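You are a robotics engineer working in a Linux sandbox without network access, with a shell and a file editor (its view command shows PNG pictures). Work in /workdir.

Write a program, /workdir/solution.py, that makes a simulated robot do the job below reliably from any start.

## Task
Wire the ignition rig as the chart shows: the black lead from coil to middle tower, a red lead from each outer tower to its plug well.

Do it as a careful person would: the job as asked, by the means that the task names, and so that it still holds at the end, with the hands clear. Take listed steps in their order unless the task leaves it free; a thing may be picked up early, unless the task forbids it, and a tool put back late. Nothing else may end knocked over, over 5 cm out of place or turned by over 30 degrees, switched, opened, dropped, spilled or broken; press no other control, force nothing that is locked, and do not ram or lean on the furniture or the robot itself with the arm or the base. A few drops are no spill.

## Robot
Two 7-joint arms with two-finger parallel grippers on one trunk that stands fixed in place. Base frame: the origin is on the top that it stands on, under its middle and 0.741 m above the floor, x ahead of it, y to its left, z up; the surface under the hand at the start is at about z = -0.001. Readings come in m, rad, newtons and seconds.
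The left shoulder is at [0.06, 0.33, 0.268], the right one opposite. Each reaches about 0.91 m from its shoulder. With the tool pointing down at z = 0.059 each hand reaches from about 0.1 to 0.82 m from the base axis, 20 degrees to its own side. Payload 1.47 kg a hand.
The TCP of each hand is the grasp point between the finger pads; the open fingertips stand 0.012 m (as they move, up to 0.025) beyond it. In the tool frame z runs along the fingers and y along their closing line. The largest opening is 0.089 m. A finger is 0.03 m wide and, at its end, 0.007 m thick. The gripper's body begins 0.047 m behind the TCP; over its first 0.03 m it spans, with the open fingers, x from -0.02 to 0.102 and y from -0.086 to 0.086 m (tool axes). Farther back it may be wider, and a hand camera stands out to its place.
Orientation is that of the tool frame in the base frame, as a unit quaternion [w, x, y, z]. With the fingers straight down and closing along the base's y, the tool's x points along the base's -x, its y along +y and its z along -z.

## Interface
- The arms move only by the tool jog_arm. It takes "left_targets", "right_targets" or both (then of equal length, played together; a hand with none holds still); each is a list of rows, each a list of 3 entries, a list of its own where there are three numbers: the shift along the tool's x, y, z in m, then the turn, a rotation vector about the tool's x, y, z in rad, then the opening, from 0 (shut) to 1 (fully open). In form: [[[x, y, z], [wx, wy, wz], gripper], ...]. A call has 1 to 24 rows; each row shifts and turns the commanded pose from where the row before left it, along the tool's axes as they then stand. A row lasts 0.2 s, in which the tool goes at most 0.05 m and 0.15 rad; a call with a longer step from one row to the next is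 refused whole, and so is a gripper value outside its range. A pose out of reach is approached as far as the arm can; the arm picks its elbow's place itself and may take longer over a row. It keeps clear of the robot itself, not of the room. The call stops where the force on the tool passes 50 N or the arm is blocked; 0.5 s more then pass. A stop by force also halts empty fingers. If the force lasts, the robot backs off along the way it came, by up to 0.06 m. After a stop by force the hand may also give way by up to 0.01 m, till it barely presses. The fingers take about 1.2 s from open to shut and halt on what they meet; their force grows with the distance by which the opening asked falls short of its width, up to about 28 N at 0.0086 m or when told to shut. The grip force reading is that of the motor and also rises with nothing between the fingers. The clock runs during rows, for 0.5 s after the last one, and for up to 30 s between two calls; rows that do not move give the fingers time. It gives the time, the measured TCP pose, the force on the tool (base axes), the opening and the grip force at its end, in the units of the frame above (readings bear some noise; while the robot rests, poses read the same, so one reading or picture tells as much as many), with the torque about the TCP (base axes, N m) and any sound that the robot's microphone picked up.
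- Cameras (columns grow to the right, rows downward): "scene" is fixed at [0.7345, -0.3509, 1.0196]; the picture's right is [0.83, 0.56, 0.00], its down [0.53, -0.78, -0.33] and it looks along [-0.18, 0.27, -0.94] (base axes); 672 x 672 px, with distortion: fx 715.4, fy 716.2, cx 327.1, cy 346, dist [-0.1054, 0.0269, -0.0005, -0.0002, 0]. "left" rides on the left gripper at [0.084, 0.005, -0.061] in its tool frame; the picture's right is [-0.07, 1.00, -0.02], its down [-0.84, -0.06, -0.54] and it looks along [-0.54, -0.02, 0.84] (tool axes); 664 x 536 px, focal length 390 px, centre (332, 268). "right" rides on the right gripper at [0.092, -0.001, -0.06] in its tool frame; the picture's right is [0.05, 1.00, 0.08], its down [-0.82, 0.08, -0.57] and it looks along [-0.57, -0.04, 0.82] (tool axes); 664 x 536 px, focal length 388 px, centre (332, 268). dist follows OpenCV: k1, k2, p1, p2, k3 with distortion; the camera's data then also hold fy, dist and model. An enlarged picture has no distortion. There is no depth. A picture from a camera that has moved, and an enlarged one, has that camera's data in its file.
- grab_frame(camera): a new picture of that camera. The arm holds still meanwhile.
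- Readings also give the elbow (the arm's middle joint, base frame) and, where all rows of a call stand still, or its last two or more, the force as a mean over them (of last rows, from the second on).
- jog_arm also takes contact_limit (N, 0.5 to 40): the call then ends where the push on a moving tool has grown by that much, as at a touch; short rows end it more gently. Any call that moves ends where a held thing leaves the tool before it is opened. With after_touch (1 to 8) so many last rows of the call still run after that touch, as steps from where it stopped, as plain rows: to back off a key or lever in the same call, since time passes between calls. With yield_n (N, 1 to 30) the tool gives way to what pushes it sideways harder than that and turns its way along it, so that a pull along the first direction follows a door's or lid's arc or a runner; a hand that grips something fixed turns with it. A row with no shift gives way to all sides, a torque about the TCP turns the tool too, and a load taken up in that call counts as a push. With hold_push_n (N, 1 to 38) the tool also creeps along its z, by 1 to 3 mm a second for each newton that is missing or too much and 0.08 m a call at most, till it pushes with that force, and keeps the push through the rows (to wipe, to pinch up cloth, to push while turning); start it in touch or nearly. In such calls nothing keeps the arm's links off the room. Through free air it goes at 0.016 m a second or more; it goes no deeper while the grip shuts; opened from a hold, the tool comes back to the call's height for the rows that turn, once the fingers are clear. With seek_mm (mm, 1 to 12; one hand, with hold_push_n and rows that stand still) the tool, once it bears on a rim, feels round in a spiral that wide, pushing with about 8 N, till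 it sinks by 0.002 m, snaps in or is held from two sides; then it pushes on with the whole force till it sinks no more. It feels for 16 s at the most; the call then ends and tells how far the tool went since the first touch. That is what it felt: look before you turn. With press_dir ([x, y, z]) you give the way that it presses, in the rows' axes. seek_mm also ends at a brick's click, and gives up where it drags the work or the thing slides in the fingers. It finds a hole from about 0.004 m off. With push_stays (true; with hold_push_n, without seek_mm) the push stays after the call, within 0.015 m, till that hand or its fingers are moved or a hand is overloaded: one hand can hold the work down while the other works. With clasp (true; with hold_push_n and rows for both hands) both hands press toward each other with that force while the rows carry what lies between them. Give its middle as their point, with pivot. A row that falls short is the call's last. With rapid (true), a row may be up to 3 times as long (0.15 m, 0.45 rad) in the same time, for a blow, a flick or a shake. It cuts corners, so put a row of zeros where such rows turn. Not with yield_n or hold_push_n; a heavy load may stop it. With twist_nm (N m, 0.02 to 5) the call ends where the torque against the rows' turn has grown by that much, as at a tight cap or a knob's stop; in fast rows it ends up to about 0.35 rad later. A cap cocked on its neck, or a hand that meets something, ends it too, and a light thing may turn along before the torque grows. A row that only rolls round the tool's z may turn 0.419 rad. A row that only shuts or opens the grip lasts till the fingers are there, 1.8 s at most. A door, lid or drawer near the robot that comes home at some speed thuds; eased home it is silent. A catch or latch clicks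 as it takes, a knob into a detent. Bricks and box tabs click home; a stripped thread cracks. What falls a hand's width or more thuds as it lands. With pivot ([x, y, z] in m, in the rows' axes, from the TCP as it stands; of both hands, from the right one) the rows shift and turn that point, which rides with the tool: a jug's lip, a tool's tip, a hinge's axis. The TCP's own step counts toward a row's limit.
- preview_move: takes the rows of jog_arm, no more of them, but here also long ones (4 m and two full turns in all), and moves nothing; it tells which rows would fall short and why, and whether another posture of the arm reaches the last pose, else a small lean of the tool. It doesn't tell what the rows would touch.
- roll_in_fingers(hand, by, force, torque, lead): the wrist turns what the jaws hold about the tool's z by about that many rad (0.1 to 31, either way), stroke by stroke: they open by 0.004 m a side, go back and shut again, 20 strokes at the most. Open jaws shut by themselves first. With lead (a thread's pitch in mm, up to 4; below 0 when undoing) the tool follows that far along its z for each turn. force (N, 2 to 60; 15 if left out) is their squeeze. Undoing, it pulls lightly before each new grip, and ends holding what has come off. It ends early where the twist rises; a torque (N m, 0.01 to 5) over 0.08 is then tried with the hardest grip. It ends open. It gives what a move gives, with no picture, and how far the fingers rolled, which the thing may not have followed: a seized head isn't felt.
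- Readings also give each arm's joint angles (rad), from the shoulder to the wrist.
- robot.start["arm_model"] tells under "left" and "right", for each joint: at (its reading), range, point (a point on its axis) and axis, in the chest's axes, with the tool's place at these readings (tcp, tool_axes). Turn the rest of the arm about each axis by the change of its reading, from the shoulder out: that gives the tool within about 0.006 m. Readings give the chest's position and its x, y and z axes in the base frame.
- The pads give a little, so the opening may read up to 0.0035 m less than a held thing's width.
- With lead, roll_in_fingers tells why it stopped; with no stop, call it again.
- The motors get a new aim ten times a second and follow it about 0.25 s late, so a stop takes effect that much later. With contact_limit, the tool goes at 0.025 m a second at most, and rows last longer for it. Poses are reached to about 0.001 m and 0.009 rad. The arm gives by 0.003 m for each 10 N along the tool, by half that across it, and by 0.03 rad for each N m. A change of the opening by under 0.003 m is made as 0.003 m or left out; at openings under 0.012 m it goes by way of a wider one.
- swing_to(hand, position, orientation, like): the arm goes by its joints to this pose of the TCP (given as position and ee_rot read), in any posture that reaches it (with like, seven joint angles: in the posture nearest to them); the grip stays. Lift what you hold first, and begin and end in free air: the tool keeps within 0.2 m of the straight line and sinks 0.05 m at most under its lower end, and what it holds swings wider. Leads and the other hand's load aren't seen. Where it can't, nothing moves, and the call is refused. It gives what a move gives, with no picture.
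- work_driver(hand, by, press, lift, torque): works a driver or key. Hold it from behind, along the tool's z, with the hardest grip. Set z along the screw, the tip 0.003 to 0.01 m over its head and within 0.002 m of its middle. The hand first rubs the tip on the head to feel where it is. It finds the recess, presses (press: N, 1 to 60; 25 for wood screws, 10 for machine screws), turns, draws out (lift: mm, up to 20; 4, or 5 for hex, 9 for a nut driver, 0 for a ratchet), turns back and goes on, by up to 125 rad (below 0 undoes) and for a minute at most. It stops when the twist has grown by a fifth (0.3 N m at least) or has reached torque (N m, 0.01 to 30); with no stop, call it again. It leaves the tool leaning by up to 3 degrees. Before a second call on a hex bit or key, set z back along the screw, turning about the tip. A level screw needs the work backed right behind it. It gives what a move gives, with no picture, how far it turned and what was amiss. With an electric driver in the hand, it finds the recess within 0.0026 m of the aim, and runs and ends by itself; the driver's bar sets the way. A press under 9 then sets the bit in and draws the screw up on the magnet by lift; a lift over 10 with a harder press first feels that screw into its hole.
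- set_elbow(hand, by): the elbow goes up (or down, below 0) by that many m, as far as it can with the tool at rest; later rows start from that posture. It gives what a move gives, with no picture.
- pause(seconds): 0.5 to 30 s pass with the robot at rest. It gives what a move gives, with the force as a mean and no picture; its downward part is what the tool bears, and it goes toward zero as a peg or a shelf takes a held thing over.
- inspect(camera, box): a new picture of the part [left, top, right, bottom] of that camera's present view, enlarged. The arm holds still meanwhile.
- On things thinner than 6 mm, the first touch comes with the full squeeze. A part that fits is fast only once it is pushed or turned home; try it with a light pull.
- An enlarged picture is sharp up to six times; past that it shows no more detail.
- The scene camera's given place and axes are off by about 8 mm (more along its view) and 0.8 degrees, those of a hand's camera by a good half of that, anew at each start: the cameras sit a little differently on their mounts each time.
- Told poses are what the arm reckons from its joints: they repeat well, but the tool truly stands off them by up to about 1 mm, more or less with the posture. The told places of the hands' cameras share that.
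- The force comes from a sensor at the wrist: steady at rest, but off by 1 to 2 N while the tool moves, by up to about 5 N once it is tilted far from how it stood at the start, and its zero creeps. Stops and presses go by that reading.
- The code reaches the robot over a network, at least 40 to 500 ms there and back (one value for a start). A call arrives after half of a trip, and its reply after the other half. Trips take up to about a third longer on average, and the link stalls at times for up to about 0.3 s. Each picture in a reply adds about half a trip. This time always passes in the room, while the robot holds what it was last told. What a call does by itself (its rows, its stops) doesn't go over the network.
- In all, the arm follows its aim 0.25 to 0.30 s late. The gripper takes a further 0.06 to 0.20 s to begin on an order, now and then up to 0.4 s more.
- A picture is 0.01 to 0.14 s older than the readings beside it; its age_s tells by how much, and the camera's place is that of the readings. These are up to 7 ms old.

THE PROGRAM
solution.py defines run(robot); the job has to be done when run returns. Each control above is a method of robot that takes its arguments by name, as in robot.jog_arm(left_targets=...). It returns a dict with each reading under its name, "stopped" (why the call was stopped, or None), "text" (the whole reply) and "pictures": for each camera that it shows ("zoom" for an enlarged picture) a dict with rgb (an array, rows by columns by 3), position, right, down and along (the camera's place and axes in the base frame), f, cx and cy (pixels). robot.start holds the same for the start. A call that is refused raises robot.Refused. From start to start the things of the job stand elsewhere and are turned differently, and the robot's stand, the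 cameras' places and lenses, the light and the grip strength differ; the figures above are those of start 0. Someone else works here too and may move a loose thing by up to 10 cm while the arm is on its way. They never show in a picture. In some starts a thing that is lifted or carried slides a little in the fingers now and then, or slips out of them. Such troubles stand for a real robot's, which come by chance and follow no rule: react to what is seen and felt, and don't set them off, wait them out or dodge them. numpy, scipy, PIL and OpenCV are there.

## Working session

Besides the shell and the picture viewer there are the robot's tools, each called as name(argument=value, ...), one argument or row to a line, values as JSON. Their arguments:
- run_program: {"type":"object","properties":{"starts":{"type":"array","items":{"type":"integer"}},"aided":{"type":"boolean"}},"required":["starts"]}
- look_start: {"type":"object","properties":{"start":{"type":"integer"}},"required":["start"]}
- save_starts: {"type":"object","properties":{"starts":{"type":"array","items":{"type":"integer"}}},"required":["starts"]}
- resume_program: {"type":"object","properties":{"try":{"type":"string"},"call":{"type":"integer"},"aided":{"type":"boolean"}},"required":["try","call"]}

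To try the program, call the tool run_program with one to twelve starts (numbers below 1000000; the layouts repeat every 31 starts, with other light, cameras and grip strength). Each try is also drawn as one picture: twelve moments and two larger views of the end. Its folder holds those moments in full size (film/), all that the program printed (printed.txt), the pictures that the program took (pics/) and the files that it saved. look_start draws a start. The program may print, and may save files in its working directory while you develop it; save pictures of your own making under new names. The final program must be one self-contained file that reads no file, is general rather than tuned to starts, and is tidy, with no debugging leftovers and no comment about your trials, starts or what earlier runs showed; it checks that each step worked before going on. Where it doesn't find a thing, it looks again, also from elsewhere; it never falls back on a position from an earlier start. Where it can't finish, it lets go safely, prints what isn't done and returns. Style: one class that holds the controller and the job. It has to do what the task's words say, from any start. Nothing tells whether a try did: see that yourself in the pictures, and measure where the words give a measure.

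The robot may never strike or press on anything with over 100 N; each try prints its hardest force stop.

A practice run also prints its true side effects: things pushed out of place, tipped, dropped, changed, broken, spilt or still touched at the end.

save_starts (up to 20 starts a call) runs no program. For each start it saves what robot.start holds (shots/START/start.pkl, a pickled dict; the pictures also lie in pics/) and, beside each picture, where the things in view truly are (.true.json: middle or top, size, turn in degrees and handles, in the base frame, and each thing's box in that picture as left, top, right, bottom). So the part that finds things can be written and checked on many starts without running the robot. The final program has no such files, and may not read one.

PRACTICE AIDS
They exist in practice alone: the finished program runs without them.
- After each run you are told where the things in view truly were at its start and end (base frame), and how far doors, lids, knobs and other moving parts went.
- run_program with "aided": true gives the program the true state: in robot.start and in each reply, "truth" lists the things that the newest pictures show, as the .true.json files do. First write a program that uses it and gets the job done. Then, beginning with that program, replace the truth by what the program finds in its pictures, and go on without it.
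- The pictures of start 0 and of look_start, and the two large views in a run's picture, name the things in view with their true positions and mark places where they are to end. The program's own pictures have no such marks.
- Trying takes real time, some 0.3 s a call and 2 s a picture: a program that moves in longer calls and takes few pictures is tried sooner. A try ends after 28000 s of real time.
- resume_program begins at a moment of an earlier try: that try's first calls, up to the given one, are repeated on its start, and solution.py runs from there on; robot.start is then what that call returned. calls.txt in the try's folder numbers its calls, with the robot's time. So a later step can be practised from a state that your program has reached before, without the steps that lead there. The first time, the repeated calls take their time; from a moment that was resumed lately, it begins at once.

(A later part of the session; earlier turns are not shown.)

```bash
cd /workdir && cat src/20_camera.py src/30_rig.py src/50_leads.py
```

```text
    # ---------------------------------------------------------------- cameras

    @staticmethod
    def as_view(picture):
        axes = np.column_stack([picture["right"], picture["down"], picture["along"]])
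        return Record(rgb=np.asarray(picture["rgb"]), origin=np.array(picture["position"], float),
                      axes=Rotation.from_matrix(axes).as_matrix(), bend=picture.get("dist"),
                      focal=np.array([picture["f"], picture.get("fy") or picture["f"]]),
                      centre=np.array([picture["cx"], picture["cy"]]) - 0.5)

    @staticmethod
    def corrected(view, error):
        """The view with its camera shifted and turned, in the camera's own axes."""
        return Record(**{**vars(view), "origin": view.origin + view.axes @ error[:3],
                         "axes": view.axes @ turn(error[3:])})

    @staticmethod
    def project(view, points):
        """Pixels and depths of points; what lies far outside the view lands off the picture."""
        local = (points - view.origin) @ view.axes
        depth = np.maximum(local[..., 2], 1e-4)
        flat = np.clip(local[..., :2] / depth[..., None], -1.5, 1.5)
        if view.bend is not None:
            square = (flat ** 2).sum(-1, keepdims=True)
            flat = flat * (1 + view.bend[0] * square + view.bend[1] * square ** 2)
        return view.centre + view.focal * flat, depth

    @staticmethod
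    def rays(view, pixels):
        """Directions through pixels of a view without distortion, scaled to a depth of one."""
        flat = (pixels - view.centre) / view.focal
        return np.concatenate([flat, np.ones_like(flat[..., :1])], -1) @ view.axes.T

    @staticmethod
    def in_picture(view, pixels, margin=0):
        size = np.array(view.rgb.shape[1::-1]) - 1
        return ((pixels >= margin) & (pixels <= size - margin)).all(-1)

    @staticmethod
    def sample(image, pixels):
        """Interpolated values of an image at pixels of any batch shape; zero outside it."""
        flat = pixels.reshape(-1, 2).astype(np.float32)
        grid = np.vstack([flat, np.zeros((1024 - len(flat) % 1024, 2), np.float32)])
        values = cv2.remap(image, grid.reshape(-1, 1024, 2), None, cv2.INTER_LINEAR)
        return values.reshape(len(grid), -1)[:len(flat)].reshape(pixels.shape[:-1] + image.shape[2:])

    def picture(self, around=None, span=0.1):
        """A view from the hand; with around, one enlarged to about that span round that point."""
        if around is None:
            picture = self.call("grab_frame", camera=self.hand)["pictures"][self.hand]
        else:
            (place, axes), (lens, lens_axes) = self.pose(), self.mount[self.hand]
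            whole = self.as_view(self.robot.start["pictures"][self.hand])
            whole.origin, whole.axes = place + axes @ lens, axes @ lens_axes
            pixel, depth = self.project(whole, around)
            size = np.array(whole.rgb.shape[1::-1])
            half = size / 2 * np.clip(span * whole.focal[1] / depth / size[1], 1 / 6, 1)
            pixel = np.clip(pixel, half, size - half)
            box = np.r_[pixel - half, pixel + half].round().astype(int).tolist()
            picture = self.call("inspect", camera=self.hand, box=box)["pictures"]["zoom"]
        return self.corrected(self.as_view(picture), self.mount_error.get(self.hand, np.zeros(6)))

    def past_fingers(self, view):
        """A map of a fresh view: zero where a finger may show in it, one elsewhere."""
        clear, (place, axes) = np.ones(view.rgb.shape[:2], np.float32), self.pose()
        for side in (-1, 1):
            finger = (FINGER + [0, self.reading("grip_width") / 2, 0]) * [1, side, 1]
            corners = self.project(view, place + finger @ axes.T)[0]
            cv2.fillConvexPoly(clear, cv2.convexHull(np.int32(corners)), 0)
        return clear

    def look(self, target, eye, wide=np.zeros(3)):
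        """A view of a point from as near to the eye as the arm gets, its rows along wide; or None."""
        lens, lens_axes = self.mount[self.hand]
        _, below, ahead = (abs(FINGER_CORNER) - lens) @ lens_axes
        over_fingers = turn([min(below / ahead - 0.3, -0.12), 0, 0])
        above_shoulder = self.forward(self.reading("joint angles")[None])[2][0, 0] + [0.3, 0, 0.2]
        places, axes, extra = [], [], []
        for share, roll in itertools.product((0, 0.2, 0.4, 0.7), np.arange(12) * np.pi / 6):
            origin = eye + share * (above_shoulder - eye)
            camera = turn(turn_between(-UP, unit(target - origin))) @ np.diag([1.0, -1.0, -1.0])
            tool = camera @ turn(roll * UP) @ over_fingers @ lens_axes.T
            places.append(origin - tool @ lens)
            axes.append(tool)
            extra.append(20 * length(origin - eye) + 1 + tool[2, 2] - 3 * abs(tool[:, 1] @ wide))
        for _ in range(2):
            joints = self.best_posture(np.array(places), np.array(axes), np.array(extra))
            if joints is not None and self.travel(joints):
                return self.picture()
        return None

    # ---------------------------------------------------------------- finding the rig

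    def spot_rig(self, views):
        """Place the rig roughly, where a red disc lies on a blue plate in the views laid flat."""
        cell = 0.005
        x, y = np.meshgrid(np.arange(0, 1.1, cell), np.arange(-0.8, 0.8, cell))
        plate_plane, cap_plane = (np.dstack([x, y, np.full_like(x, z)]) for z in (0.012, 0.075))
        blue = red = 0
        for view in views:
            r, g, b = cv2.split(np.log(cv2.GaussianBlur(np.float32(view.rgb), (0, 0), 1.2) + 8))
            blue += self.sample(np.clip((b - r - 0.05) / 0.5, 0, 1), self.project(view, plate_plane)[0])
            red += self.sample(np.clip((r - g - abs(g - b) / 2 - 0.2) / 0.4, 0, 1),
                               self.project(view, cap_plane)[0])

        def contrast(image, inside, outside):
            kernel = np.float32(inside / inside.sum() - outside / outside.sum())
            return np.maximum(cv2.filter2D(image, -1, kernel, borderType=cv2.BORDER_CONSTANT), 0)

        around = np.dstack(np.meshgrid(*[np.arange(-70, 71) * cell] * 2, [0.0]))
        from_cap, cap_x = length(around), SOCKETS["middle"][0]
        cap = contrast(red, from_cap < 0.044, (from_cap > 0.055) & (from_cap < 0.075))
        best = -1.0
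        for yaw in np.radians(np.arange(0, 360, 2)):
            along, across, _ = np.moveaxis(around @ turn(yaw * UP) + [cap_x, 0, 0], -1, 0)
            plate, cover = (np.maximum(abs(along - a) - half_x, abs(across) - half_y)
                            for a, half_x, half_y, _ in RIG_BOXES)
            score = cap * contrast(blue, (plate < 0) & (cover > 0) & (from_cap > 0.047),
                                   (plate > 0) & (plate < 0.03)) ** 2
            if score.max() > best:
                best, self.rig_axes = score.max(), turn(yaw * UP)
                middle = np.array([x.flat[score.argmax()], y.flat[score.argmax()], 0.0])
                self.rig_origin = middle - cap_x * self.rig_axes[:, 0]

    def find_holes(self, view, wells):
        """Pixels of what looks like a plug well's dark hole, or like a tower's bright rim."""
        cell, half = 0.0004, 18
        x, y = np.meshgrid(np.arange(-0.26, 0.26, cell), np.arange(-0.09, 0.09, cell))
        plane = self.from_rig(np.dstack([x, y, np.full_like(x, SOCKETS["1" if wells else "A"][2])]))
        pixels = np.float32(self.project(view, plane)[0])
        flat = cv2.GaussianBlur(self.sample(np.float32(view.rgb[..., 1]), pixels), (0, 0), 0.8)
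        radius = np.hypot(*np.mgrid[-half:half + 1, -half:half + 1]) * cell
        pattern = (radius > 0.0037) & (wells | (radius < 0.0047))
        match = cv2.matchTemplate(flat, cv2.GaussianBlur(np.float32(pattern), (0, 0), 1.3),
                                  cv2.TM_CCOEFF_NORMED)
        match = np.pad(match, half)
        holes = []
        for row, col in np.argwhere((match > 0.5) & (match == cv2.dilate(match, np.ones((25, 25))))):
            weight = np.maximum(match[row - 2:row + 3, col - 2:col + 3] - 0.85 * match[row, col], 0)
            holes.append(np.tensordot(weight, pixels[row - 2:row + 3, col - 2:col + 3]) / weight.sum())
        holes = np.reshape(holes, (-1, 2))
        return holes[self.in_picture(view, holes, 12)]

    def match_sockets(self, view):
        """Name the holes in a view by fitting the rig's whole pattern to them."""
        steps = np.arange(-0.04, 0.041, 0.004)
        trials = np.array([*itertools.product(steps, steps, steps[4:-4:2], np.arange(-0.1, 0.101, 0.02))])
        points = np.array([*SOCKETS.values()]) @ turn(trials[:, 3:] * UP) + trials[:, None, :3]
        pixels, depth = self.project(view, self.from_rig(points))
        holes = {wells: self.find_holes(view, wells) for wells in (False, True)}
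        gaps = np.stack([self.cloud_distance(holes[name.isdigit()], pixels[:, k], 100.0)
                         for k, name in enumerate(SOCKETS)], 1) * depth / view.focal[0]
        best = (np.minimum(gaps, 0.006) ** 2).sum(1).argmin()
        return {name: min(holes[name.isdigit()], key=lambda hole: length(hole - pixels[best, k]))
                for k, name in enumerate(SOCKETS) if gaps[best, k] < 0.0045}

    def calibrate(self):
        """Fit the rig's place and the hand camera's seat to the sockets, seen from five sides."""
        self.mount_error.pop(self.hand, None)
        sightings = []

        def residuals(x):
            return np.concatenate([x[4:] * np.repeat([100, 60], 3)] + [
                self.project(self.corrected(view, x[4:]), x[:3] + turn(x[3] * UP) @ SOCKETS[name])[0]
                - pixel for view, name, pixel in sightings])

        for eye in [(0, 0, 0.30), (0.14, 0, 0.22), (0, 0.15, 0.21), (-0.15, 0, 0.21), (0, -0.15, 0.21)]:
            target = self.from_rig((0.02, 0.0, 0.08))
            view = self.look(target, target + eye)
            found = self.match_sockets(view) if view else {}
            if len(found) >= 6:
                sightings += [(view, name, pixel) for name, pixel in found.items()]
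                guess = np.r_[self.rig_origin, bearing(self.rig_axes[:, 0]), np.zeros(6)]
                fit = least_squares(residuals, guess, loss="soft_l1", x_scale=0.01)
                self.rig_origin, self.rig_axes = fit.x[:3], turn(fit.x[3] * UP)
                if self.hand not in self.grey:
                    self.take_grey(view)
        if len(sightings) < 24 or np.median(np.abs(fit.fun)) > 1.0:
            return False
        self.mount_error[self.hand] = fit.x[4:]
        return True

    def find_rig(self):
        """Find the rig and take the arm on its side for the work; the other one is parked."""
        views = [self.as_view(picture) for picture in self.robot.start["pictures"].values()]
        for reach in (0.45, 0.6, 0.3):
            self.spot_rig(views)
            self.hand = "left" if self.rig_origin[1] < 0 else "right"
            self.change_hands()
            self.set_grip(OPEN)
            if (self.wiring or self.read_chart()) and self.calibrate():
                return
            self.park()
            views = []
            for self.hand, side in zip(HANDS, (0.25, -0.25)):
                views.append(self.look(np.array([reach + 0.1, side, 0.0]), np.array([reach, side, 0.5])))
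                self.park()
            views.append(self.as_view(self.call("grab_frame", camera="scene")["pictures"]["scene"]))
            views = [view for view in views if view]
        raise RuntimeError("the rig was not found" if self.wiring else "the chart could not be read")

    def plate_contrast(self, poses, gap):
        """For poses (x, y, z, yaw) of the rig: how much bluer and darker it is inside the plate's rim."""
        _, half_x, half_y, top = RIG_BOXES[0]
        outward = np.repeat(level(np.arange(4) * np.pi / 2), 40, axis=0)
        along = np.cross(UP, outward) * np.tile(np.linspace(-0.9, 0.9, 40), 4)[:, None]
        rim, contrast = (outward + along) * [half_x, half_y, 0], 0
        for view, way in itertools.product(self.views, (-1, 1)):
            is_far = ((self.to_rig(view.origin) - rim) * outward).sum(1, keepdims=True) < 0
            points = (rim + top * is_far * UP + way * gap * outward) @ turn(-poses[:, 3:] * UP)
            r, _, b = self.sample(view.smooth, self.project(view, points + poses[:, None, :3])[0]).T + 10
            contrast += way * np.mean([-np.clip(b / r, 1.08, 1.4), np.clip(r / 400, 0.15, 0.4)], axis=1)
        return contrast

    def follow_rig(self):
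        """Take the rig's frame along if its plate clearly fits the survey better elsewhere."""
        best = known = np.r_[self.rig_origin, bearing(self.rig_axes[:, 0])]
        for reach, count in [(0.11, 4000), (0.03, 800), (0.012, 400), (0.005, 400), (0.002, 400)]:
            trials = best + reach * self.random.uniform(-1, 1, (count, 4)) * [1, 1, 0, 3]
            trials[0] = best
            best = trials[self.plate_contrast(trials, min(reach / 2, 0.012)).sum(0).argmax()]
        before, after = self.plate_contrast(np.array([known, best]), 0.003).T
        if (after > 1.2 * before).all() and length((best - known) * [1, 1, 0, 0.2]) > 0.005:
            self.rig_origin, self.rig_axes = best[:3], turn(best[3] * UP)

    # ---------------------------------------------------------------- telling the leads apart

    def survey(self, eyes, target=None):
        """Add views from these places in the rig's frame: of a point there, or of the whole board."""
        for x, y, z in self.random.normal(eyes, 0.008):
            aim = (0.3 * x, 0.05 + 0.2 * y, 0.08) if target is None else target
            view = self.look(self.from_rig(aim), self.from_rig((x, y, z)), self.rig_axes[:, 0])
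            if view:
                self.views.append(self.add_tints(view))

    def look_round(self, boot):
        target = self.to_rig(boot.face)
        sides = bearing(boot.axis @ self.rig_axes) + np.arange(4) * np.pi / 2
        self.survey(target + 0.22 * (level(sides) + UP), target)

    def shows(self, boot):
        return any(self.likeness([view], boot.colour, boot.face[None], boot.axis[None], 0.002)[0, 0] > 0.22
                   for view in self.views)

    def take_stock(self):
        """Look the board over afresh: the rig may have moved, and a boot may have come out."""
        self.views = []
        self.survey(SURVEYS[0])
        if len(self.views) < 3:
            self.survey(SURVEYS[1])
        if len(self.views) < 3:
            raise RuntimeError("the hand's camera could not be brought over the board")
        self.follow_rig()
        for name in list(self.plugged):
            if not self.shows(self.seated(name)):
                self.look_round(self.seated(name))
            if not self.shows(self.seated(name)):
                del self.plugged[name]
                self.arches.pop(name, None)

    def seek_ends(self, colour, tied):
        """Look for the boots that may be plugged next, from more places if there is doubt."""
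        for eyes in ([], SURVEYS[1]):
            self.survey(eyes)
            ends, sure = self.free_ends(self.find_boots(self.views, colour), colour, tied)
            if ends and not self.is_plain(ends[0]):
                self.look_round(ends[0])
                ends, sure = self.free_ends(self.find_boots(self.views, colour), colour, tied)
            if sure:
                break
        return ends

    def seated(self, name):
        return Record(colour=self.plugged[name], face=self.socket(name), axis=-UP)

    @staticmethod
    def arch(first, second):
        """Points along the bow in which a cable stands between two boots."""
        t = np.linspace(0, 1, 36)[:, None]
        handle = np.linspace(0.02, 0.4, 40)[:, None, None]
        a, b = (boot.face - BOOT_LENGTH * boot.axis for boot in (first, second))
        bows = (a + (b - a) * t ** 2 * (3 - 2 * t)
                - 3 * handle * t * (1 - t) * ((1 - t) * first.axis + t * second.axis))
        return bows[abs(length(np.diff(bows, axis=1)).sum(1) - CABLE_LENGTH[first.colour]).argmin()]

    def trace(self, first, last):
        """Follow the cable from one boot to another through the views: how well it shows, and its path."""
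        start, goal = (boot.face - BOOT_LENGTH * boot.axis for boot in (first, last))
        step, channel = CABLE_LENGTH[first.colour] / 52, COLOURS.index(first.colour)
        maps = [(cv2.GaussianBlur(view.tints[..., channel].clip(0.3, 0.8), (0, 0), 1.5) - 0.65)
                * view.tints[..., 3] for view in self.views]
        paths, ways, scores = start[None, None], -first.axis[None], np.zeros(1)
        for left in step * np.arange(52)[::-1]:
            parents = np.repeat(np.arange(len(paths)), 3000 // len(paths))
            bends = np.cross(self.random.normal(0, 0.17, (len(parents), 3)), ways[parents])
            ways = unit(ways[parents] + bends)
            points = paths[parents, -1] + step * ways
            seen = [self.sample(tint, self.project(view, points)[0]) for view, tint in zip(self.views, maps)]
            scores = scores[parents] + 5 * np.mean(seen, axis=0) - 2 * length(bends) ** 2
            straight = min(0.3 * left, 0.03)
            short = excess(length(goal - points - straight * (last.axis + ways)), left - 2 * straight)
            order = np.argsort(250 * short - scores)
            cells = np.round(points[order] / 0.003) @ [1, 1e3, 1e6]
            kept = order[np.sort(np.unique(cells, return_index=True)[1])[:300]]
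            paths = np.hstack([paths[parents[kept]], points[kept, None]])
            ways, scores = ways[kept], scores[kept]
        return scores[0] - 250 * short[kept[0]], paths[0]

    @staticmethod
    def pair_up(boots, span):
        """Give each boot its likeliest other end, and note how crooked that lead would lie."""
        def crook(pair):
            a, b = pair
            line = a.face - b.face
            return abs(length(line) - span) / 0.1 + length(a.axis - unit(line)) + length(b.axis + unit(line))

        for boot in boots:
            boot.other_end, boot.crook = boot.face - span * unit(boot.axis * [1, 1, 0]), np.inf
        for a, b in sorted(itertools.combinations(boots, 2), key=crook):
            if a.crook == b.crook == np.inf:
                a.other_end, b.other_end = b.face, a.face
                a.crook = b.crook = crook((a, b))

    def free_ends(self, boots, colour, tied):
        """The free end of the lead in socket tied, else those of the loose leads; and if that is sure."""
        count = (2 if colour == "black" else 8) - list(self.plugged.values()).count(colour)
        plain = [boot for boot in boots if self.is_plain(boot)][:count]
        self.pair_up(plain or boots, CABLE_LENGTH[colour] + 2 * BOOT_LENGTH - 0.007)
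        if not tied:
            self.loose = np.reshape([boot.face for boot in plain], (-1, 3))
            for boot in plain:  # a lead that lies astray is taken first, so that the rest can be told apart
                in_socket = min(length(boot.face - self.socket(name)) for name in SOCKETS) < PIN_LENGTH
                boot.urgency = 4 * (boot.crook > 0.9) + 12 * in_socket
            return plain or boots[:1], len(plain) == count
        best, ends = 30.0 if len(plain) == count else 55.0, []
        for boot in boots:
            score, path = self.trace(boot, self.seated(tied))
            moved = self.cloud_distance(self.loose, boot.face[None], 0.01)[0]
            score += 8 * (2 * boot.body + boot.pin) + 20 * min(boot.crook, 1.5) + 1000 * moved
            if score > best:
                best, ends, self.arches[tied] = score, [boot], path
                boot.tied, boot.other_end = tied, self.socket(tied)
                boot.others = np.array([other.face - back * other.axis for other in plain if other is not boot
                                        for back in np.linspace(0, BARREL_LENGTH, 5)])
        return ends, any(self.is_plain(end) and (len(plain) == count or end.axis[2] < -0.3) for end in ends)

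    def lies_flat(self, boot):
        return 0.003 < self.to_rig(self.middle(boot))[2] < BARREL_RADIUS + 0.003 and abs(boot.axis[2]) < 0.12

    def confirm(self, boot):
        """The boot as a close look shows it, with the leads that lie round it; None if it is gone.

        Only its depth along the line of sight is still taken from the survey."""
        def matched(views, around, freedom, **options):
            poses = self.posed(around, self.random.normal(size=(900, 6)) @ freedom)
            return self.match_boot(views, boot.colour, *poses, **options)

        def as_deep_as(other):
            face, axis = self.posed(seen, np.r_[other.face - seen.face, other.axis - seen.axis] @ in_depth)
            return Record(**{**vars(boot), "face": face, "axis": axis})

        view = self.add_tints(self.picture(self.middle(boot), 0.11))
        seen = matched([view], boot, 0.6 * ANY_WAY)
        if 2 * seen.body + seen.pin < 1.0:
            return None
        sight = unit(seen.face - view.origin)
        in_depth = np.kron(np.eye(2), np.outer(sight, sight))
        views = [view] + self.open_views(self.views, self.middle(boot))
        near = matched(views, as_deep_as(boot), ANY_WAY @ in_depth, gaps=(0.002,))
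        near, freedom = as_deep_as(self.refine_boot(views, near, ANY_WAY)), ANY_WAY - ANY_WAY @ in_depth
        if self.lies_flat(boot) or self.lies_flat(near):
            near.face += sight * (BARREL_RADIUS - self.to_rig(near.face)[2]) / sight[2]
            near.axis, freedom = unit(near.axis * [1, 1, 0]), ANY_WAY[[0, 1, 3, 4]]
        near = self.refine_boot([view], near, freedom)
        near.litter = self.litter(view, near)
        return near

    def litter(self, view, boot):
        """Points round a boot where the rig stands, or a view shows a red lead lying on the board."""
        floor = self.middle(boot) + np.mgrid[-0.05:0.05:0.002, -0.05:0.05:0.002, 0:1].reshape(3, -1).T
        floor[:, 2] = self.rig_origin[2] + 1.5 * CABLE_RADIUS
        beside = abs((floor - view.origin) @ unit(np.cross(boot.axis, boot.face - view.origin))) > 0.011
        red = self.sample(view.tints, self.project(view, floor)[0])[:, 0] > 0.5
        return floor[beside & red | (self.rig_distance(floor) < 0)]
```

```bash
cd /workdir && ls runs/040_start326 runs/040_start326/film && cat runs/040_start326/printed.txt && python dev/eps.py 040_start326 1; cat dev/eps.py; cat dev/pics.py
```

```text
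runs/040_start326:
calls.txt
film
film.png
pics
printed.txt
solution.py

runs/040_start326/film:
00_0s.png
01_39s.png
02_87s.png
03_132s.png
04_190s.png
05_278s.png
06_425s.png
07_584s.png
08_825s.png
09_969s.png
10_1132s.png
11_1288s.png
Not done: the black lead from coil to middle, the red lead from D to 2, the red lead from 1 to A, the red lead from B to 3, the red lead from C to 4 (too many attempts failed).
start326  g11[8,12,16,19,23,26,30,33,37,40,44]Pi2[49,63] g4[81,85,88,92]Pi1[97] g4[111,114,117,121]Pi2[126,133] g4[152,155,158,162]Pi1[171] g24[177,181,184,187,190,194,197,201,204,208,211,214,218,222,226,230,234,237,240,243,247,250,253,256]Pi4[261,270,281,291] g8[309,312,315,318,321,324,327,331]Pi1[335]Pi1[341]Pi1[348] g11[353,356,359,362,366,369,381,384,387,391,394]Pi1[398] g11[407,422,425,428,431,434,438,441,444,447,451]Pi1[456] g11[464,477,480,483,487,491,495,498,501,504,507]Pi1[513]Pi1[519]Pi15[525,531,537,542,547,552,557,562,567,572,577,583,588,593,598] g60[612,615,619,622,626,629,632,635,639,643,647,650,653,657,660,663,666,669,672,675,678,681,684,688,692,695,699,702,705,708,711,714,718,721,724,727,730,733,736,739,742,745,748,751,754,758,761,764,767,770,773,776,779,782,785,788,792,795,798,801]
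"""episodes of clean runs: g = survey pictures, P = preview, i = inspects"""
import sys,glob,itertools,os
for d in sorted(glob.glob(f'/workdir/runs/{sys.argv[1]}*')):
    C=[l.split() for l in open(d+'/calls.txt')]
    pics=sorted(int(os.path.basename(f).split('_')[0]) for f in glob.glob(d+'/pics/*.png') if not os.path.basename(f).startswith('000'))
    seq=[{'grab_frame':'g','inspect':'i','preview_move':'P'}[c[3]] for c in C if c[3] in('grab_frame','inspect','preview_move')]
    out=[];k=0
    for key,g in itertools.groupby(seq):
        n=len(list(g))
        if key=='P': out.append('P'*n)
        else:
            out.append((' ' if key=='g' else '')+key+str(n)+(str(pics[k:k+n]).replace(' ','') if len(sys.argv)>2 else '')); k+=n
    print(d[-8:],''.join(out))
"""pics.py cols scale run n,n,n"""
import sys,glob,cv2,common
n=int(sys.argv[1]); sc=float(sys.argv[2]); ims=[]
for k in sys.argv[4].split(','):
    f=glob.glob(f'/workdir/runs/{sys.argv[3]}/pics/{int(k):03d}_*.png')[0]
    im=cv2.resize(cv2.imread(f)[...,::-1],None,fx=sc,fy=sc,interpolation=cv2.INTER_AREA if sc<1 else cv2.INTER_CUBIC)
    cv2.putText(im,k,(3,14),0,.5,(0,255,0),1); ims.append(im)
common.grid(ims,n,'/workdir/view/m.png')
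```

View /workdir/runs/040_start326/film.png

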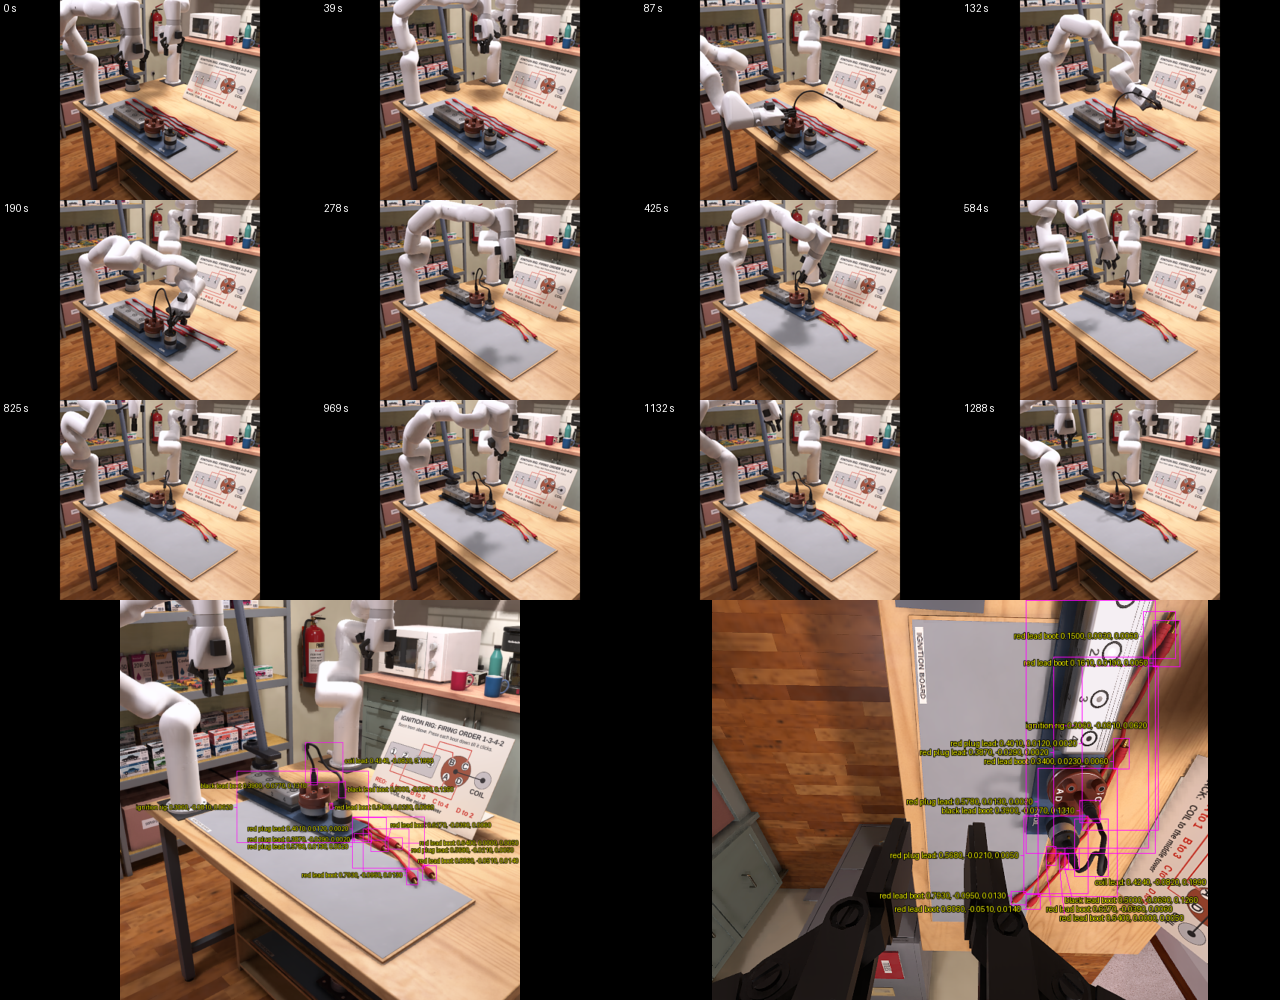

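```bash
cd /workdir && sed -n 100,200p runs/040_start326/calls.txt | cut -c1-200
```

```text
100 156.5 s grab_frame
101 170.3 s swing_to
102 172.7 s jog_arm
103 172.7 s preview_move
104 172.8 s inspect
105 174.6 s jog_arm
106 177.0 s jog_arm
107 178.4 s jog_arm
108 180.3 s jog_arm
109 183.7 s jog_arm
110 183.8 s inspect
111 185.1 s jog_arm
112 186.3 s jog_arm
113 187.5 s jog_arm
114 188.7 s jog_arm
115 189.9 s jog_arm
116 191.1 s jog_arm
117 192.3 s jog_arm
118 193.5 s jog_arm
119 194.7 s jog_arm
120 195.9 s jog_arm
121 197.1 s jog_arm
122 198.5 s jog_arm
123 199.8 s jog_arm
124 202.6 s jog_arm
125 205.8 s swing_to
126 206.8 s jog_arm
127 206.8 s grab_frame
128 208.6 s swing_to
129 209.6 s jog_arm
130 209.7 s grab_frame
131 211.7 s swing_to
132 212.7 s jog_arm
133 212.7 s grab_frame
134 214.2 s swing_to
135 215.2 s jog_arm
136 215.3 s grab_frame
137 229.9 s swing_to
138 237.8 s jog_arm
139 240.3 s jog_arm
140 246.4 s swing_to
141 249.5 s jog_arm
142 249.6 s preview_move
143 249.6 s inspect
144 250.5 s jog_arm
145 252.7 s jog_arm
146 254.8 s jog_arm
147 257.5 s swing_to
148 258.5 s jog_arm
149 258.6 s grab_frame
150 262.4 s swing_to
151 263.4 s jog_arm
152 263.5 s grab_frame
153 265.7 s swing_to
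154 266.7 s jog_arm
155 266.7 s grab_frame
156 268.4 s swing_to
157 269.4 s jog_arm
158 269.4 s grab_frame
159 273.9 s swing_to
160 274.9 s jog_arm
161 274.9 s grab_frame
162 278.0 s swing_to
163 279.0 s jog_arm
164 279.0 s grab_frame
165 281.4 s swing_to
166 282.4 s jog_arm
167 282.4 s grab_frame
168 284.4 s jog_arm
169 287.0 s swing_to
170 288.6 s jog_arm
171 288.7 s grab_frame
172 290.6 s swing_to
173 291.6 s jog_arm
174 291.7 s grab_frame
175 293.6 s swing_to
176 294.7 s jog_arm
177 294.7 s grab_frame
178 297.4 s swing_to
179 298.4 s jog_arm
180 298.4 s grab_frame
181 300.9 s swing_to
182 301.9 s jog_arm
183 301.9 s grab_frame
184 315.0 s swing_to
185 316.0 s jog_arm
186 316.1 s grab_frame
187 317.7 s jog_arm
188 319.8 s swing_to
189 321.0 s jog_arm
190 321.0 s grab_frame
191 322.4 s jog_arm
192 327.0 s swing_to
193 328.2 s jog_arm
194 328.2 s grab_frame
195 331.1 s swing_to
196 332.1 s jog_arm
197 332.2 s grab_frame
198 349.7 s swing_to
199 350.7 s jog_arm
200 350.7 s grab_frame
```

```bash
cd /workdir/dev && python pics.py 4 0.55 040_start326 133,152,155,158,162,171,177,181 && cat peek.py
```

```text
import numpy as np
def run(robot):
    s=robot.start
    h='left' if s['left_grip_width']<.08 else 'right'
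    print(h,s[h+'_position'],s[h+'_ee_rot'],s[h+'_contact_force'],s[h+'_grip_width'],s.get('stopped'), s.get('heard'))
    r=robot.grab_frame(camera='scene'); p=r['pictures']['scene']
    d=np.array(s[h+'_position'])-p['position']; u=p['cx']+p['f']*(d@p['right'])/(d@p['along']); v=p['cy']+p['f']*(d@p['down'])/(d@p['along'])
    H,W=p['rgb'].shape[:2]; r=min(.25*p['f']/(d@p['along']),H/2-1); u=np.clip(u,r,W-r); v=np.clip(v,r,H-r)
    robot.inspect(camera='scene',box=[int(u-r),int(v-r),int(u+r),int(v+r)])
    robot.grab_frame(camera=h)
```

View /workdir/view/m.png

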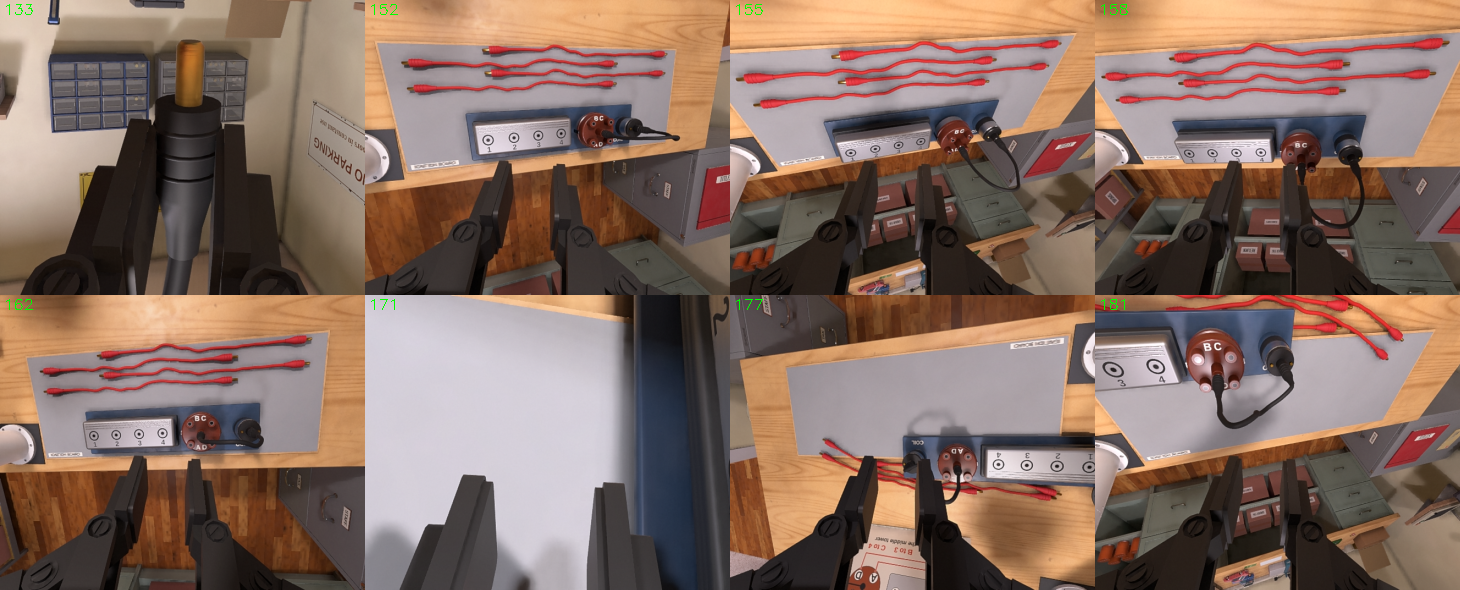

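```bash
cd /workdir && cat > dev/peek.py <<'EOF'
import numpy as np
def run(robot):
    s=robot.start
    h='left' if s['left_grip_width']<.08 else 'right'
    print(h,s[h+'_position'],s[h+'_ee_rot'],s[h+'_contact_force'],s[h+'_grip_width'],s[h+'_joint angles'],s.get('stopped'), s.get('heard'))
    r=robot.grab_frame(camera='scene'); p=r['pictures']['scene']
    d=np.array(s[h+'_position'])-p['position']; u=p['cx']+p['f']*(d@p['right'])/(d@p['along']); v=p['cy']+p['f']*(d@p['down'])/(d@p['along'])
    H,W=p['rgb'].shape[:2]; r=min(.25*p['f']/(d@p['along']),H/2-1); u=np.clip(u,r,W-r); v=np.clip(v,r,H-r)
    robot.inspect(camera='scene',box=[int(u-r),int(v-r),int(u+r),int(v+r)])
    robot.grab_frame(camera=h)
EOF
cp dev/peek.py solution.py; cat dev/replay.py | head -60; cat dev/off.py; cat dev/run_full.py; cat dev/mk.py
```

```text
"""replay calibration and follow_rig on a clean run's pictures"""
from off import *
import json
def views_of(run):
    V=[]
    for f in sorted(glob.glob(f'/workdir/runs/{run}/pics/*.png'),key=lambda f:int(os.path.basename(f).split('_')[0])):
        b=os.path.basename(f)[:-4]; k,cam=b.split('_')
        if int(k): V.append((int(k),cam,f))
    return V
def load(j,f):
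    d=json.load(open(f[:-3]+'json')); d['rgb']=cv2.imread(f)[...,::-1].copy()
    v=j.as_view(d); lens,la=j.mount[j.hand]; ax=v.axes@la.T
    j.now[j.hand+'_position']=v.origin-ax@lens; j.now[j.hand+'_ee_rot']=np.roll(Rotation.from_matrix(ax).as_quat(),1); j.now[j.hand+'_grip_width']=OPEN
    return j.corrected(v,j.mount_error.get(j.hand,np.zeros(6)))
def setup(run):
    st=common.load(0); st=dict(st); pics={}
    for cam in('scene','left','right'):
        d=json.load(open(f'/workdir/runs/{run}/pics/000_{cam}.json')); d['rgb']=cv2.imread(f'/workdir/runs/{run}/pics/000_{cam}.png')[...,::-1].copy(); pics[cam]=d
    n=int(run.split('start')[-1]); p=f'/workdir/shots/{n}/start.pkl'
    st=pickle.load(open(p,'rb'))
    j=S.IgnitionJob(FakeRobot(st)); V=views_of(run); j.hand=V[0][1]
    j.spot_rig([j.as_view(p) for p in st['pictures'].values()])
    first=[i for i,v in enumerate(V) if v[1]=='zoom'][0]
    return j,V,first
if __name__=='__main__':
  for run in sys.argv[1:]:
    j,V,first=setup(run)
    Z=[json.load(open(v[2][:-3]+'json'))['position'][2] for v in V]
    s0=next(i for i in range(7,len(V)) if Z[i]>0.49 and Z[i-1]<.36)
    it=iter(V[s0-5:s0]); j.look=lambda *a: load(j,next(it)[2])
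    print(run,j.calibrate(),j.rig_origin,np.degrees(bearing(j.rig_axes[:,0])))
    o0,a0=j.rig_origin.copy(),bearing(j.rig_axes[:,0])
    for i in range(s0,len(V)-3):
        if (i==s0 or V[i-1][1]=='zoom') and all(v[1]!='zoom' for v in V[i:i+4]):
            j.views=[j.add_tints(load(j,v[2])) for v in V[i:i+4]]
            res=[]
            for rep in range(3):
                j.rig_origin,j.rig_axes=o0.copy(),turn(a0*UP)
                j.follow_rig(); res.append(np.r_[(j.rig_origin-o0)[:2]*1e3,np.degrees(bearing(j.rig_axes[:,0])-a0)].round(1))
            print(' ',V[i][0],*res)
"""offline access to the program's methods on logged runs"""
import sys, glob, pickle, os, types, numpy as np, cv2
sys.path.insert(0,'/workdir/dev')
import common
src=''.join(open(f).read() for f in sorted(glob.glob('/workdir/src/*.py')))
S=types.ModuleType('S'); exec(compile(src,'/workdir/view/all.py','exec'),S.__dict__); open('/workdir/view/all.py','w').write(src)
globals().update({k:v for k,v in S.__dict__.items() if not k.startswith('__')})
np.set_printoptions(precision=3,suppress=True,linewidth=170)
class FakeRobot:
    class Refused(Exception): pass
    def __init__(s,start): s.start=start
def job_for(run,entry=None):
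    n=int(run.rstrip('/').split('start')[-1])
    p=f'/workdir/runs/{run}/start.pkl'
    st=pickle.load(open(p,'rb')) if os.path.exists(p) else common.load(n%31)
    j=S.IgnitionJob(FakeRobot(st))
    if entry is not None:
        vars(j).update(pickle.loads(entry['state']))
        j.now[j.hand+'_joint angles']=entry['q']; j.now[j.hand+'_position']=entry['pose'][0]
        j.now[j.hand+'_ee_rot']=np.roll(S.Rotation.from_matrix(entry['pose'][1]).as_quat(),1); j.now[j.hand+'_grip_width']=entry['width']
    return j
def log_of(run):
    L=pickle.load(open(f'/workdir/runs/{run}/log.pkl','rb'))
    files=sorted((f for f in glob.glob(f'/workdir/runs/{run}/pics/*.png') if not os.path.basename(f).startswith('000_')),key=lambda f:int(os.path.basename(f).split('_')[0]))
    P=[l for l in L if 'pic' in l]
    for l in P:
        if 'file' in l: l['file']=f'/workdir/runs/{run}/'+l['file']
    if P and 'file' not in P[0]:
        files=files[len(files)-len(P):]
        for l,f in zip(P,files): l['file']=f
    return L
def view_of(j,l,correct=True):
    v=j.as_view({**l['pic'],'rgb':cv2.imread(l['file'])[...,::-1].copy()})
    return j.corrected(v,j.mount_error.get(j.hand,np.zeros(6))) if correct and l['cam']!='scene' else v
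def run(robot):
    j=Dev(robot)
    try: j.work()
    finally: j.dump()
"""mk.py script [run call]: build solution.py, optionally with the state of an earlier run at a call"""
import sys,glob,pickle,base64,zlib,numpy as np
out=''.join(open(f).read() for f in sorted(glob.glob('/workdir/src/*.py')))+open('/workdir/dev/harness.py').read()
if len(sys.argv)>2:
    run,call=sys.argv[2],int(sys.argv[3])
    L=[l for l in pickle.load(open(f'/workdir/runs/{run}/log.pkl','rb')) if l['call']<=call]
    st=pickle.load(open(f'/workdir/runs/{run}/start.pkl','rb'))
    pics={k:{**p,'rgb':np.zeros_like(p['rgb'])} for k,p in st['pictures'].items()}
    plans=[l['plan'] for l in L if 'plan' in l]
    out+='\nSAVED=%r\n'%base64.b64encode(zlib.compress(pickle.dumps((L[-1]['state'],pics,plans[-1] if plans else None,call))))
    out+='''
def restore(cls,robot):
    import base64,zlib
    state,pics,plan,call=pickle.loads(zlib.decompress(base64.b64decode(SAVED)))
    robot.start['pictures']=pics
    j=cls(robot); vars(j).update(pickle.loads(state)); j.ncall=call
    return j,plan
'''
out+=open('/workdir/dev/'+sys.argv[1]).read()
open('/workdir/solution.py','w').write(out)
```

resume_program(
  try="040_start326",
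  call=137,
)

```text
start 326: the program ran to its end; ended at 230 s after 3 calls; force stops 1, the hardest at 61 N; side effects: ig rig tipped; ig rig was pushed out of place; ig rig is still touched; ig coil lead is still touched; picture: runs/041_start326/film.png
truly, at the start (base frame, m): coil lead middle [0.541, -0.186, 0.01]; black lead boot middle [0.382, -0.192, 0.014], turned 94.0 degrees; black lead boot middle [0.701, -0.179, 0.014], turned -91.0 degrees; red plug lead middle [0.456, -0.162, 0.01]; red lead boot middle [0.216, -0.172, 0.014], turned -93.0 degrees; red lead boot middle [0.695, -0.152, 0.014], turned -97.0 degrees; red plug lead middle [0.624, -0.128, 0.01]; red lead boot middle [0.384, -0.138, 0.014], turned -111.0 degrees; red lead boot middle [0.864, -0.118, 0.014], turned 108.0 degrees; red plug lead middle [0.453, -0.108, 0.01]; red lead boot middle [0.213, -0.118, 0.014], turned -93.0 degrees; red lead boot middle [0.693, -0.098, 0.014], turned -97.0 degrees; red plug lead middle [0.622, -0.074, 0.01]; red lead boot middle [0.382, -0.084, 0.014], turned -111.0 degrees; red lead boot middle [0.862, -0.065, 0.014], turned 108.0 degrees; ignition rig middle [0.545, -0.282, 0.061], turned 2.0 degrees
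truly, at the end (base frame, m): coil lead middle [0.453, -0.06, 0.125]; black lead boot middle [0.53, -0.097, 0.102], turned -166.0 degrees; black lead boot middle [0.424, -0.118, 0.105], turned -101.0 degrees; red plug lead middle [0.455, -0.159, 0.011]; red lead boot middle [0.692, -0.124, 0.014], turned -79.0 degrees; red plug lead middle [0.624, -0.12, 0.01]; red lead boot middle [0.384, -0.134, 0.014], turned 96.0 degrees; red lead boot middle [0.863, -0.119, 0.014], turned 86.0 degrees; red plug lead middle [0.453, -0.108, 0.01]; red lead boot middle [0.693, -0.099, 0.014], turned -92.0 degrees; red plug lead middle [0.622, -0.072, 0.01]; red lead boot middle [0.383, -0.082, 0.014], turned -90.0 degrees; red lead boot middle [0.862, -0.064, 0.014], turned -104.0 degrees; ignition board middle [0.542, -0.21, 0.001], turned 2.0 degrees; ignition rig middle [0.358, -0.203, 0.081], turned 15.0 degrees; ignition chart middle [0.543, 0.276, 0.13], turned 2.0 degrees
right [0.4736, -0.0748, 0.1032] [0.146, -0.174, 0.973, 0.038] [12.5, 4.4, -3.0] 0.0232 [0.182, 0.471, 0.564, 1.848, 2.611, -0.648, 0.695] stopped (right hand): the force on the tool passed its limit at 61 N (the readings are from after the stop); the commanded pose is now the measured one None
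```

resume_program(
  try="040_start326",
  call=136,
)

```text
start 326: the program ran to its end; ended at 216 s after 3 calls; force stops 0; side effects: none; picture: runs/042_start326/film.png
truly, at the start (base frame, m): coil lead middle [0.541, -0.186, 0.01]; black lead boot middle [0.382, -0.192, 0.014], turned 94.0 degrees; black lead boot middle [0.701, -0.179, 0.014], turned -91.0 degrees; red plug lead middle [0.456, -0.162, 0.01]; red lead boot middle [0.216, -0.172, 0.014], turned -93.0 degrees; red lead boot middle [0.695, -0.152, 0.014], turned -97.0 degrees; red plug lead middle [0.624, -0.128, 0.01]; red lead boot middle [0.384, -0.138, 0.014], turned -111.0 degrees; red lead boot middle [0.864, -0.118, 0.014], turned 108.0 degrees; red plug lead middle [0.453, -0.108, 0.01]; red lead boot middle [0.213, -0.118, 0.014], turned -93.0 degrees; red lead boot middle [0.693, -0.098, 0.014], turned -97.0 degrees; red plug lead middle [0.622, -0.074, 0.01]; red lead boot middle [0.382, -0.084, 0.014], turned -111.0 degrees; red lead boot middle [0.862, -0.065, 0.014], turned 108.0 degrees; ignition rig middle [0.545, -0.282, 0.061], turned 2.0 degrees
truly, at the end (base frame, m): coil lead middle [0.682, -0.272, 0.215]; black lead boot middle [0.74, -0.274, 0.123], turned 173.0 degrees; black lead boot middle [0.63, -0.278, 0.129], turned -99.0 degrees; red plug lead middle [0.456, -0.162, 0.01]; red lead boot middle [0.215, -0.172, 0.014], turned -100.0 degrees; red lead boot middle [0.695, -0.153, 0.014], turned -111.0 degrees; red plug lead middle [0.624, -0.128, 0.01]; red lead boot middle [0.384, -0.134, 0.014], turned -101.0 degrees; red lead boot middle [0.864, -0.119, 0.014], turned 109.0 degrees; red plug lead middle [0.453, -0.108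, 0.01]; red lead boot middle [0.213, -0.118, 0.014], turned -103.0 degrees; red lead boot middle [0.693, -0.099, 0.014], turned -111.0 degrees; red plug lead middle [0.622, -0.072, 0.01]; red lead boot middle [0.383, -0.082, 0.014], turned -89.0 degrees; red lead boot middle [0.862, -0.065, 0.014], turned 116.0 degrees; ignition rig middle [0.545, -0.282, 0.061], turned 2.0 degrees
right [0.6088, -0.2659, 0.4309] [-0.168, 0.725, 0.66, 0.102] [0.5, 0.4, 0.0] 0.0248 [-0.066, 0.466, -0.002, 0.866, 0.405, 1.894, -1.433] None None
```

```bash
cd /workdir && cat src/*.py > solution.py; ls runs/041_start326/pics runs/042_start326/pics | tail -12; cd dev; python last.py 2 2 4 0.6; cat last.py
```

```text
168_right.json
168_right.png

runs/042_start326/pics:
163_right.json
163_right.png
164_scene.json
164_scene.png
165_zoom.json
165_zoom.png
166_right.json
166_right.png
['041_start326/pics/167_zoom.png', '041_start326/pics/168_right.png', '042_start326/pics/165_zoom.png', '042_start326/pics/166_right.png']
import common,glob,cv2,sys,os
n,k=int(sys.argv[1]),int(sys.argv[2]); cols=int(sys.argv[3]) if len(sys.argv)>3 else k; sc=float(sys.argv[4]) if len(sys.argv)>4 else 1
fs=[f for d in sorted(glob.glob('/workdir/runs/*'))[-n:] for f in sorted(glob.glob(d+'/pics/*.png'),key=lambda f:int(os.path.basename(f).split('_')[0]))[-k:]]; print([f[14:] for f in fs])
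common.grid([cv2.resize(cv2.imread(f)[...,::-1],None,fx=sc,fy=sc,interpolation=cv2.INTER_AREA) for f in fs],cols,'/workdir/view/m.png')
```

View /workdir/view/m.png

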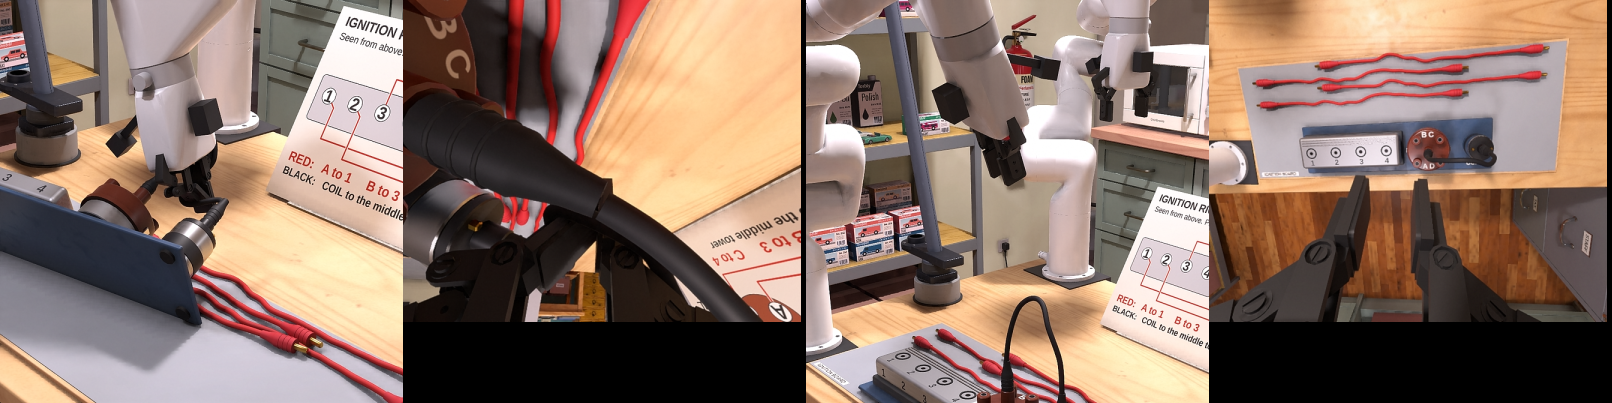

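save_starts(
  starts=[326,330,333],
)

```text
shots/326: start.pkl, pics/000_scene.true.json, pics/000_right.true.json, pics/000_left.true.json
shots/330: start.pkl, pics/000_scene.true.json, pics/000_right.true.json, pics/000_left.true.json
shots/333: start.pkl, pics/000_scene.true.json, pics/000_right.true.json, pics/000_left.true.json
```

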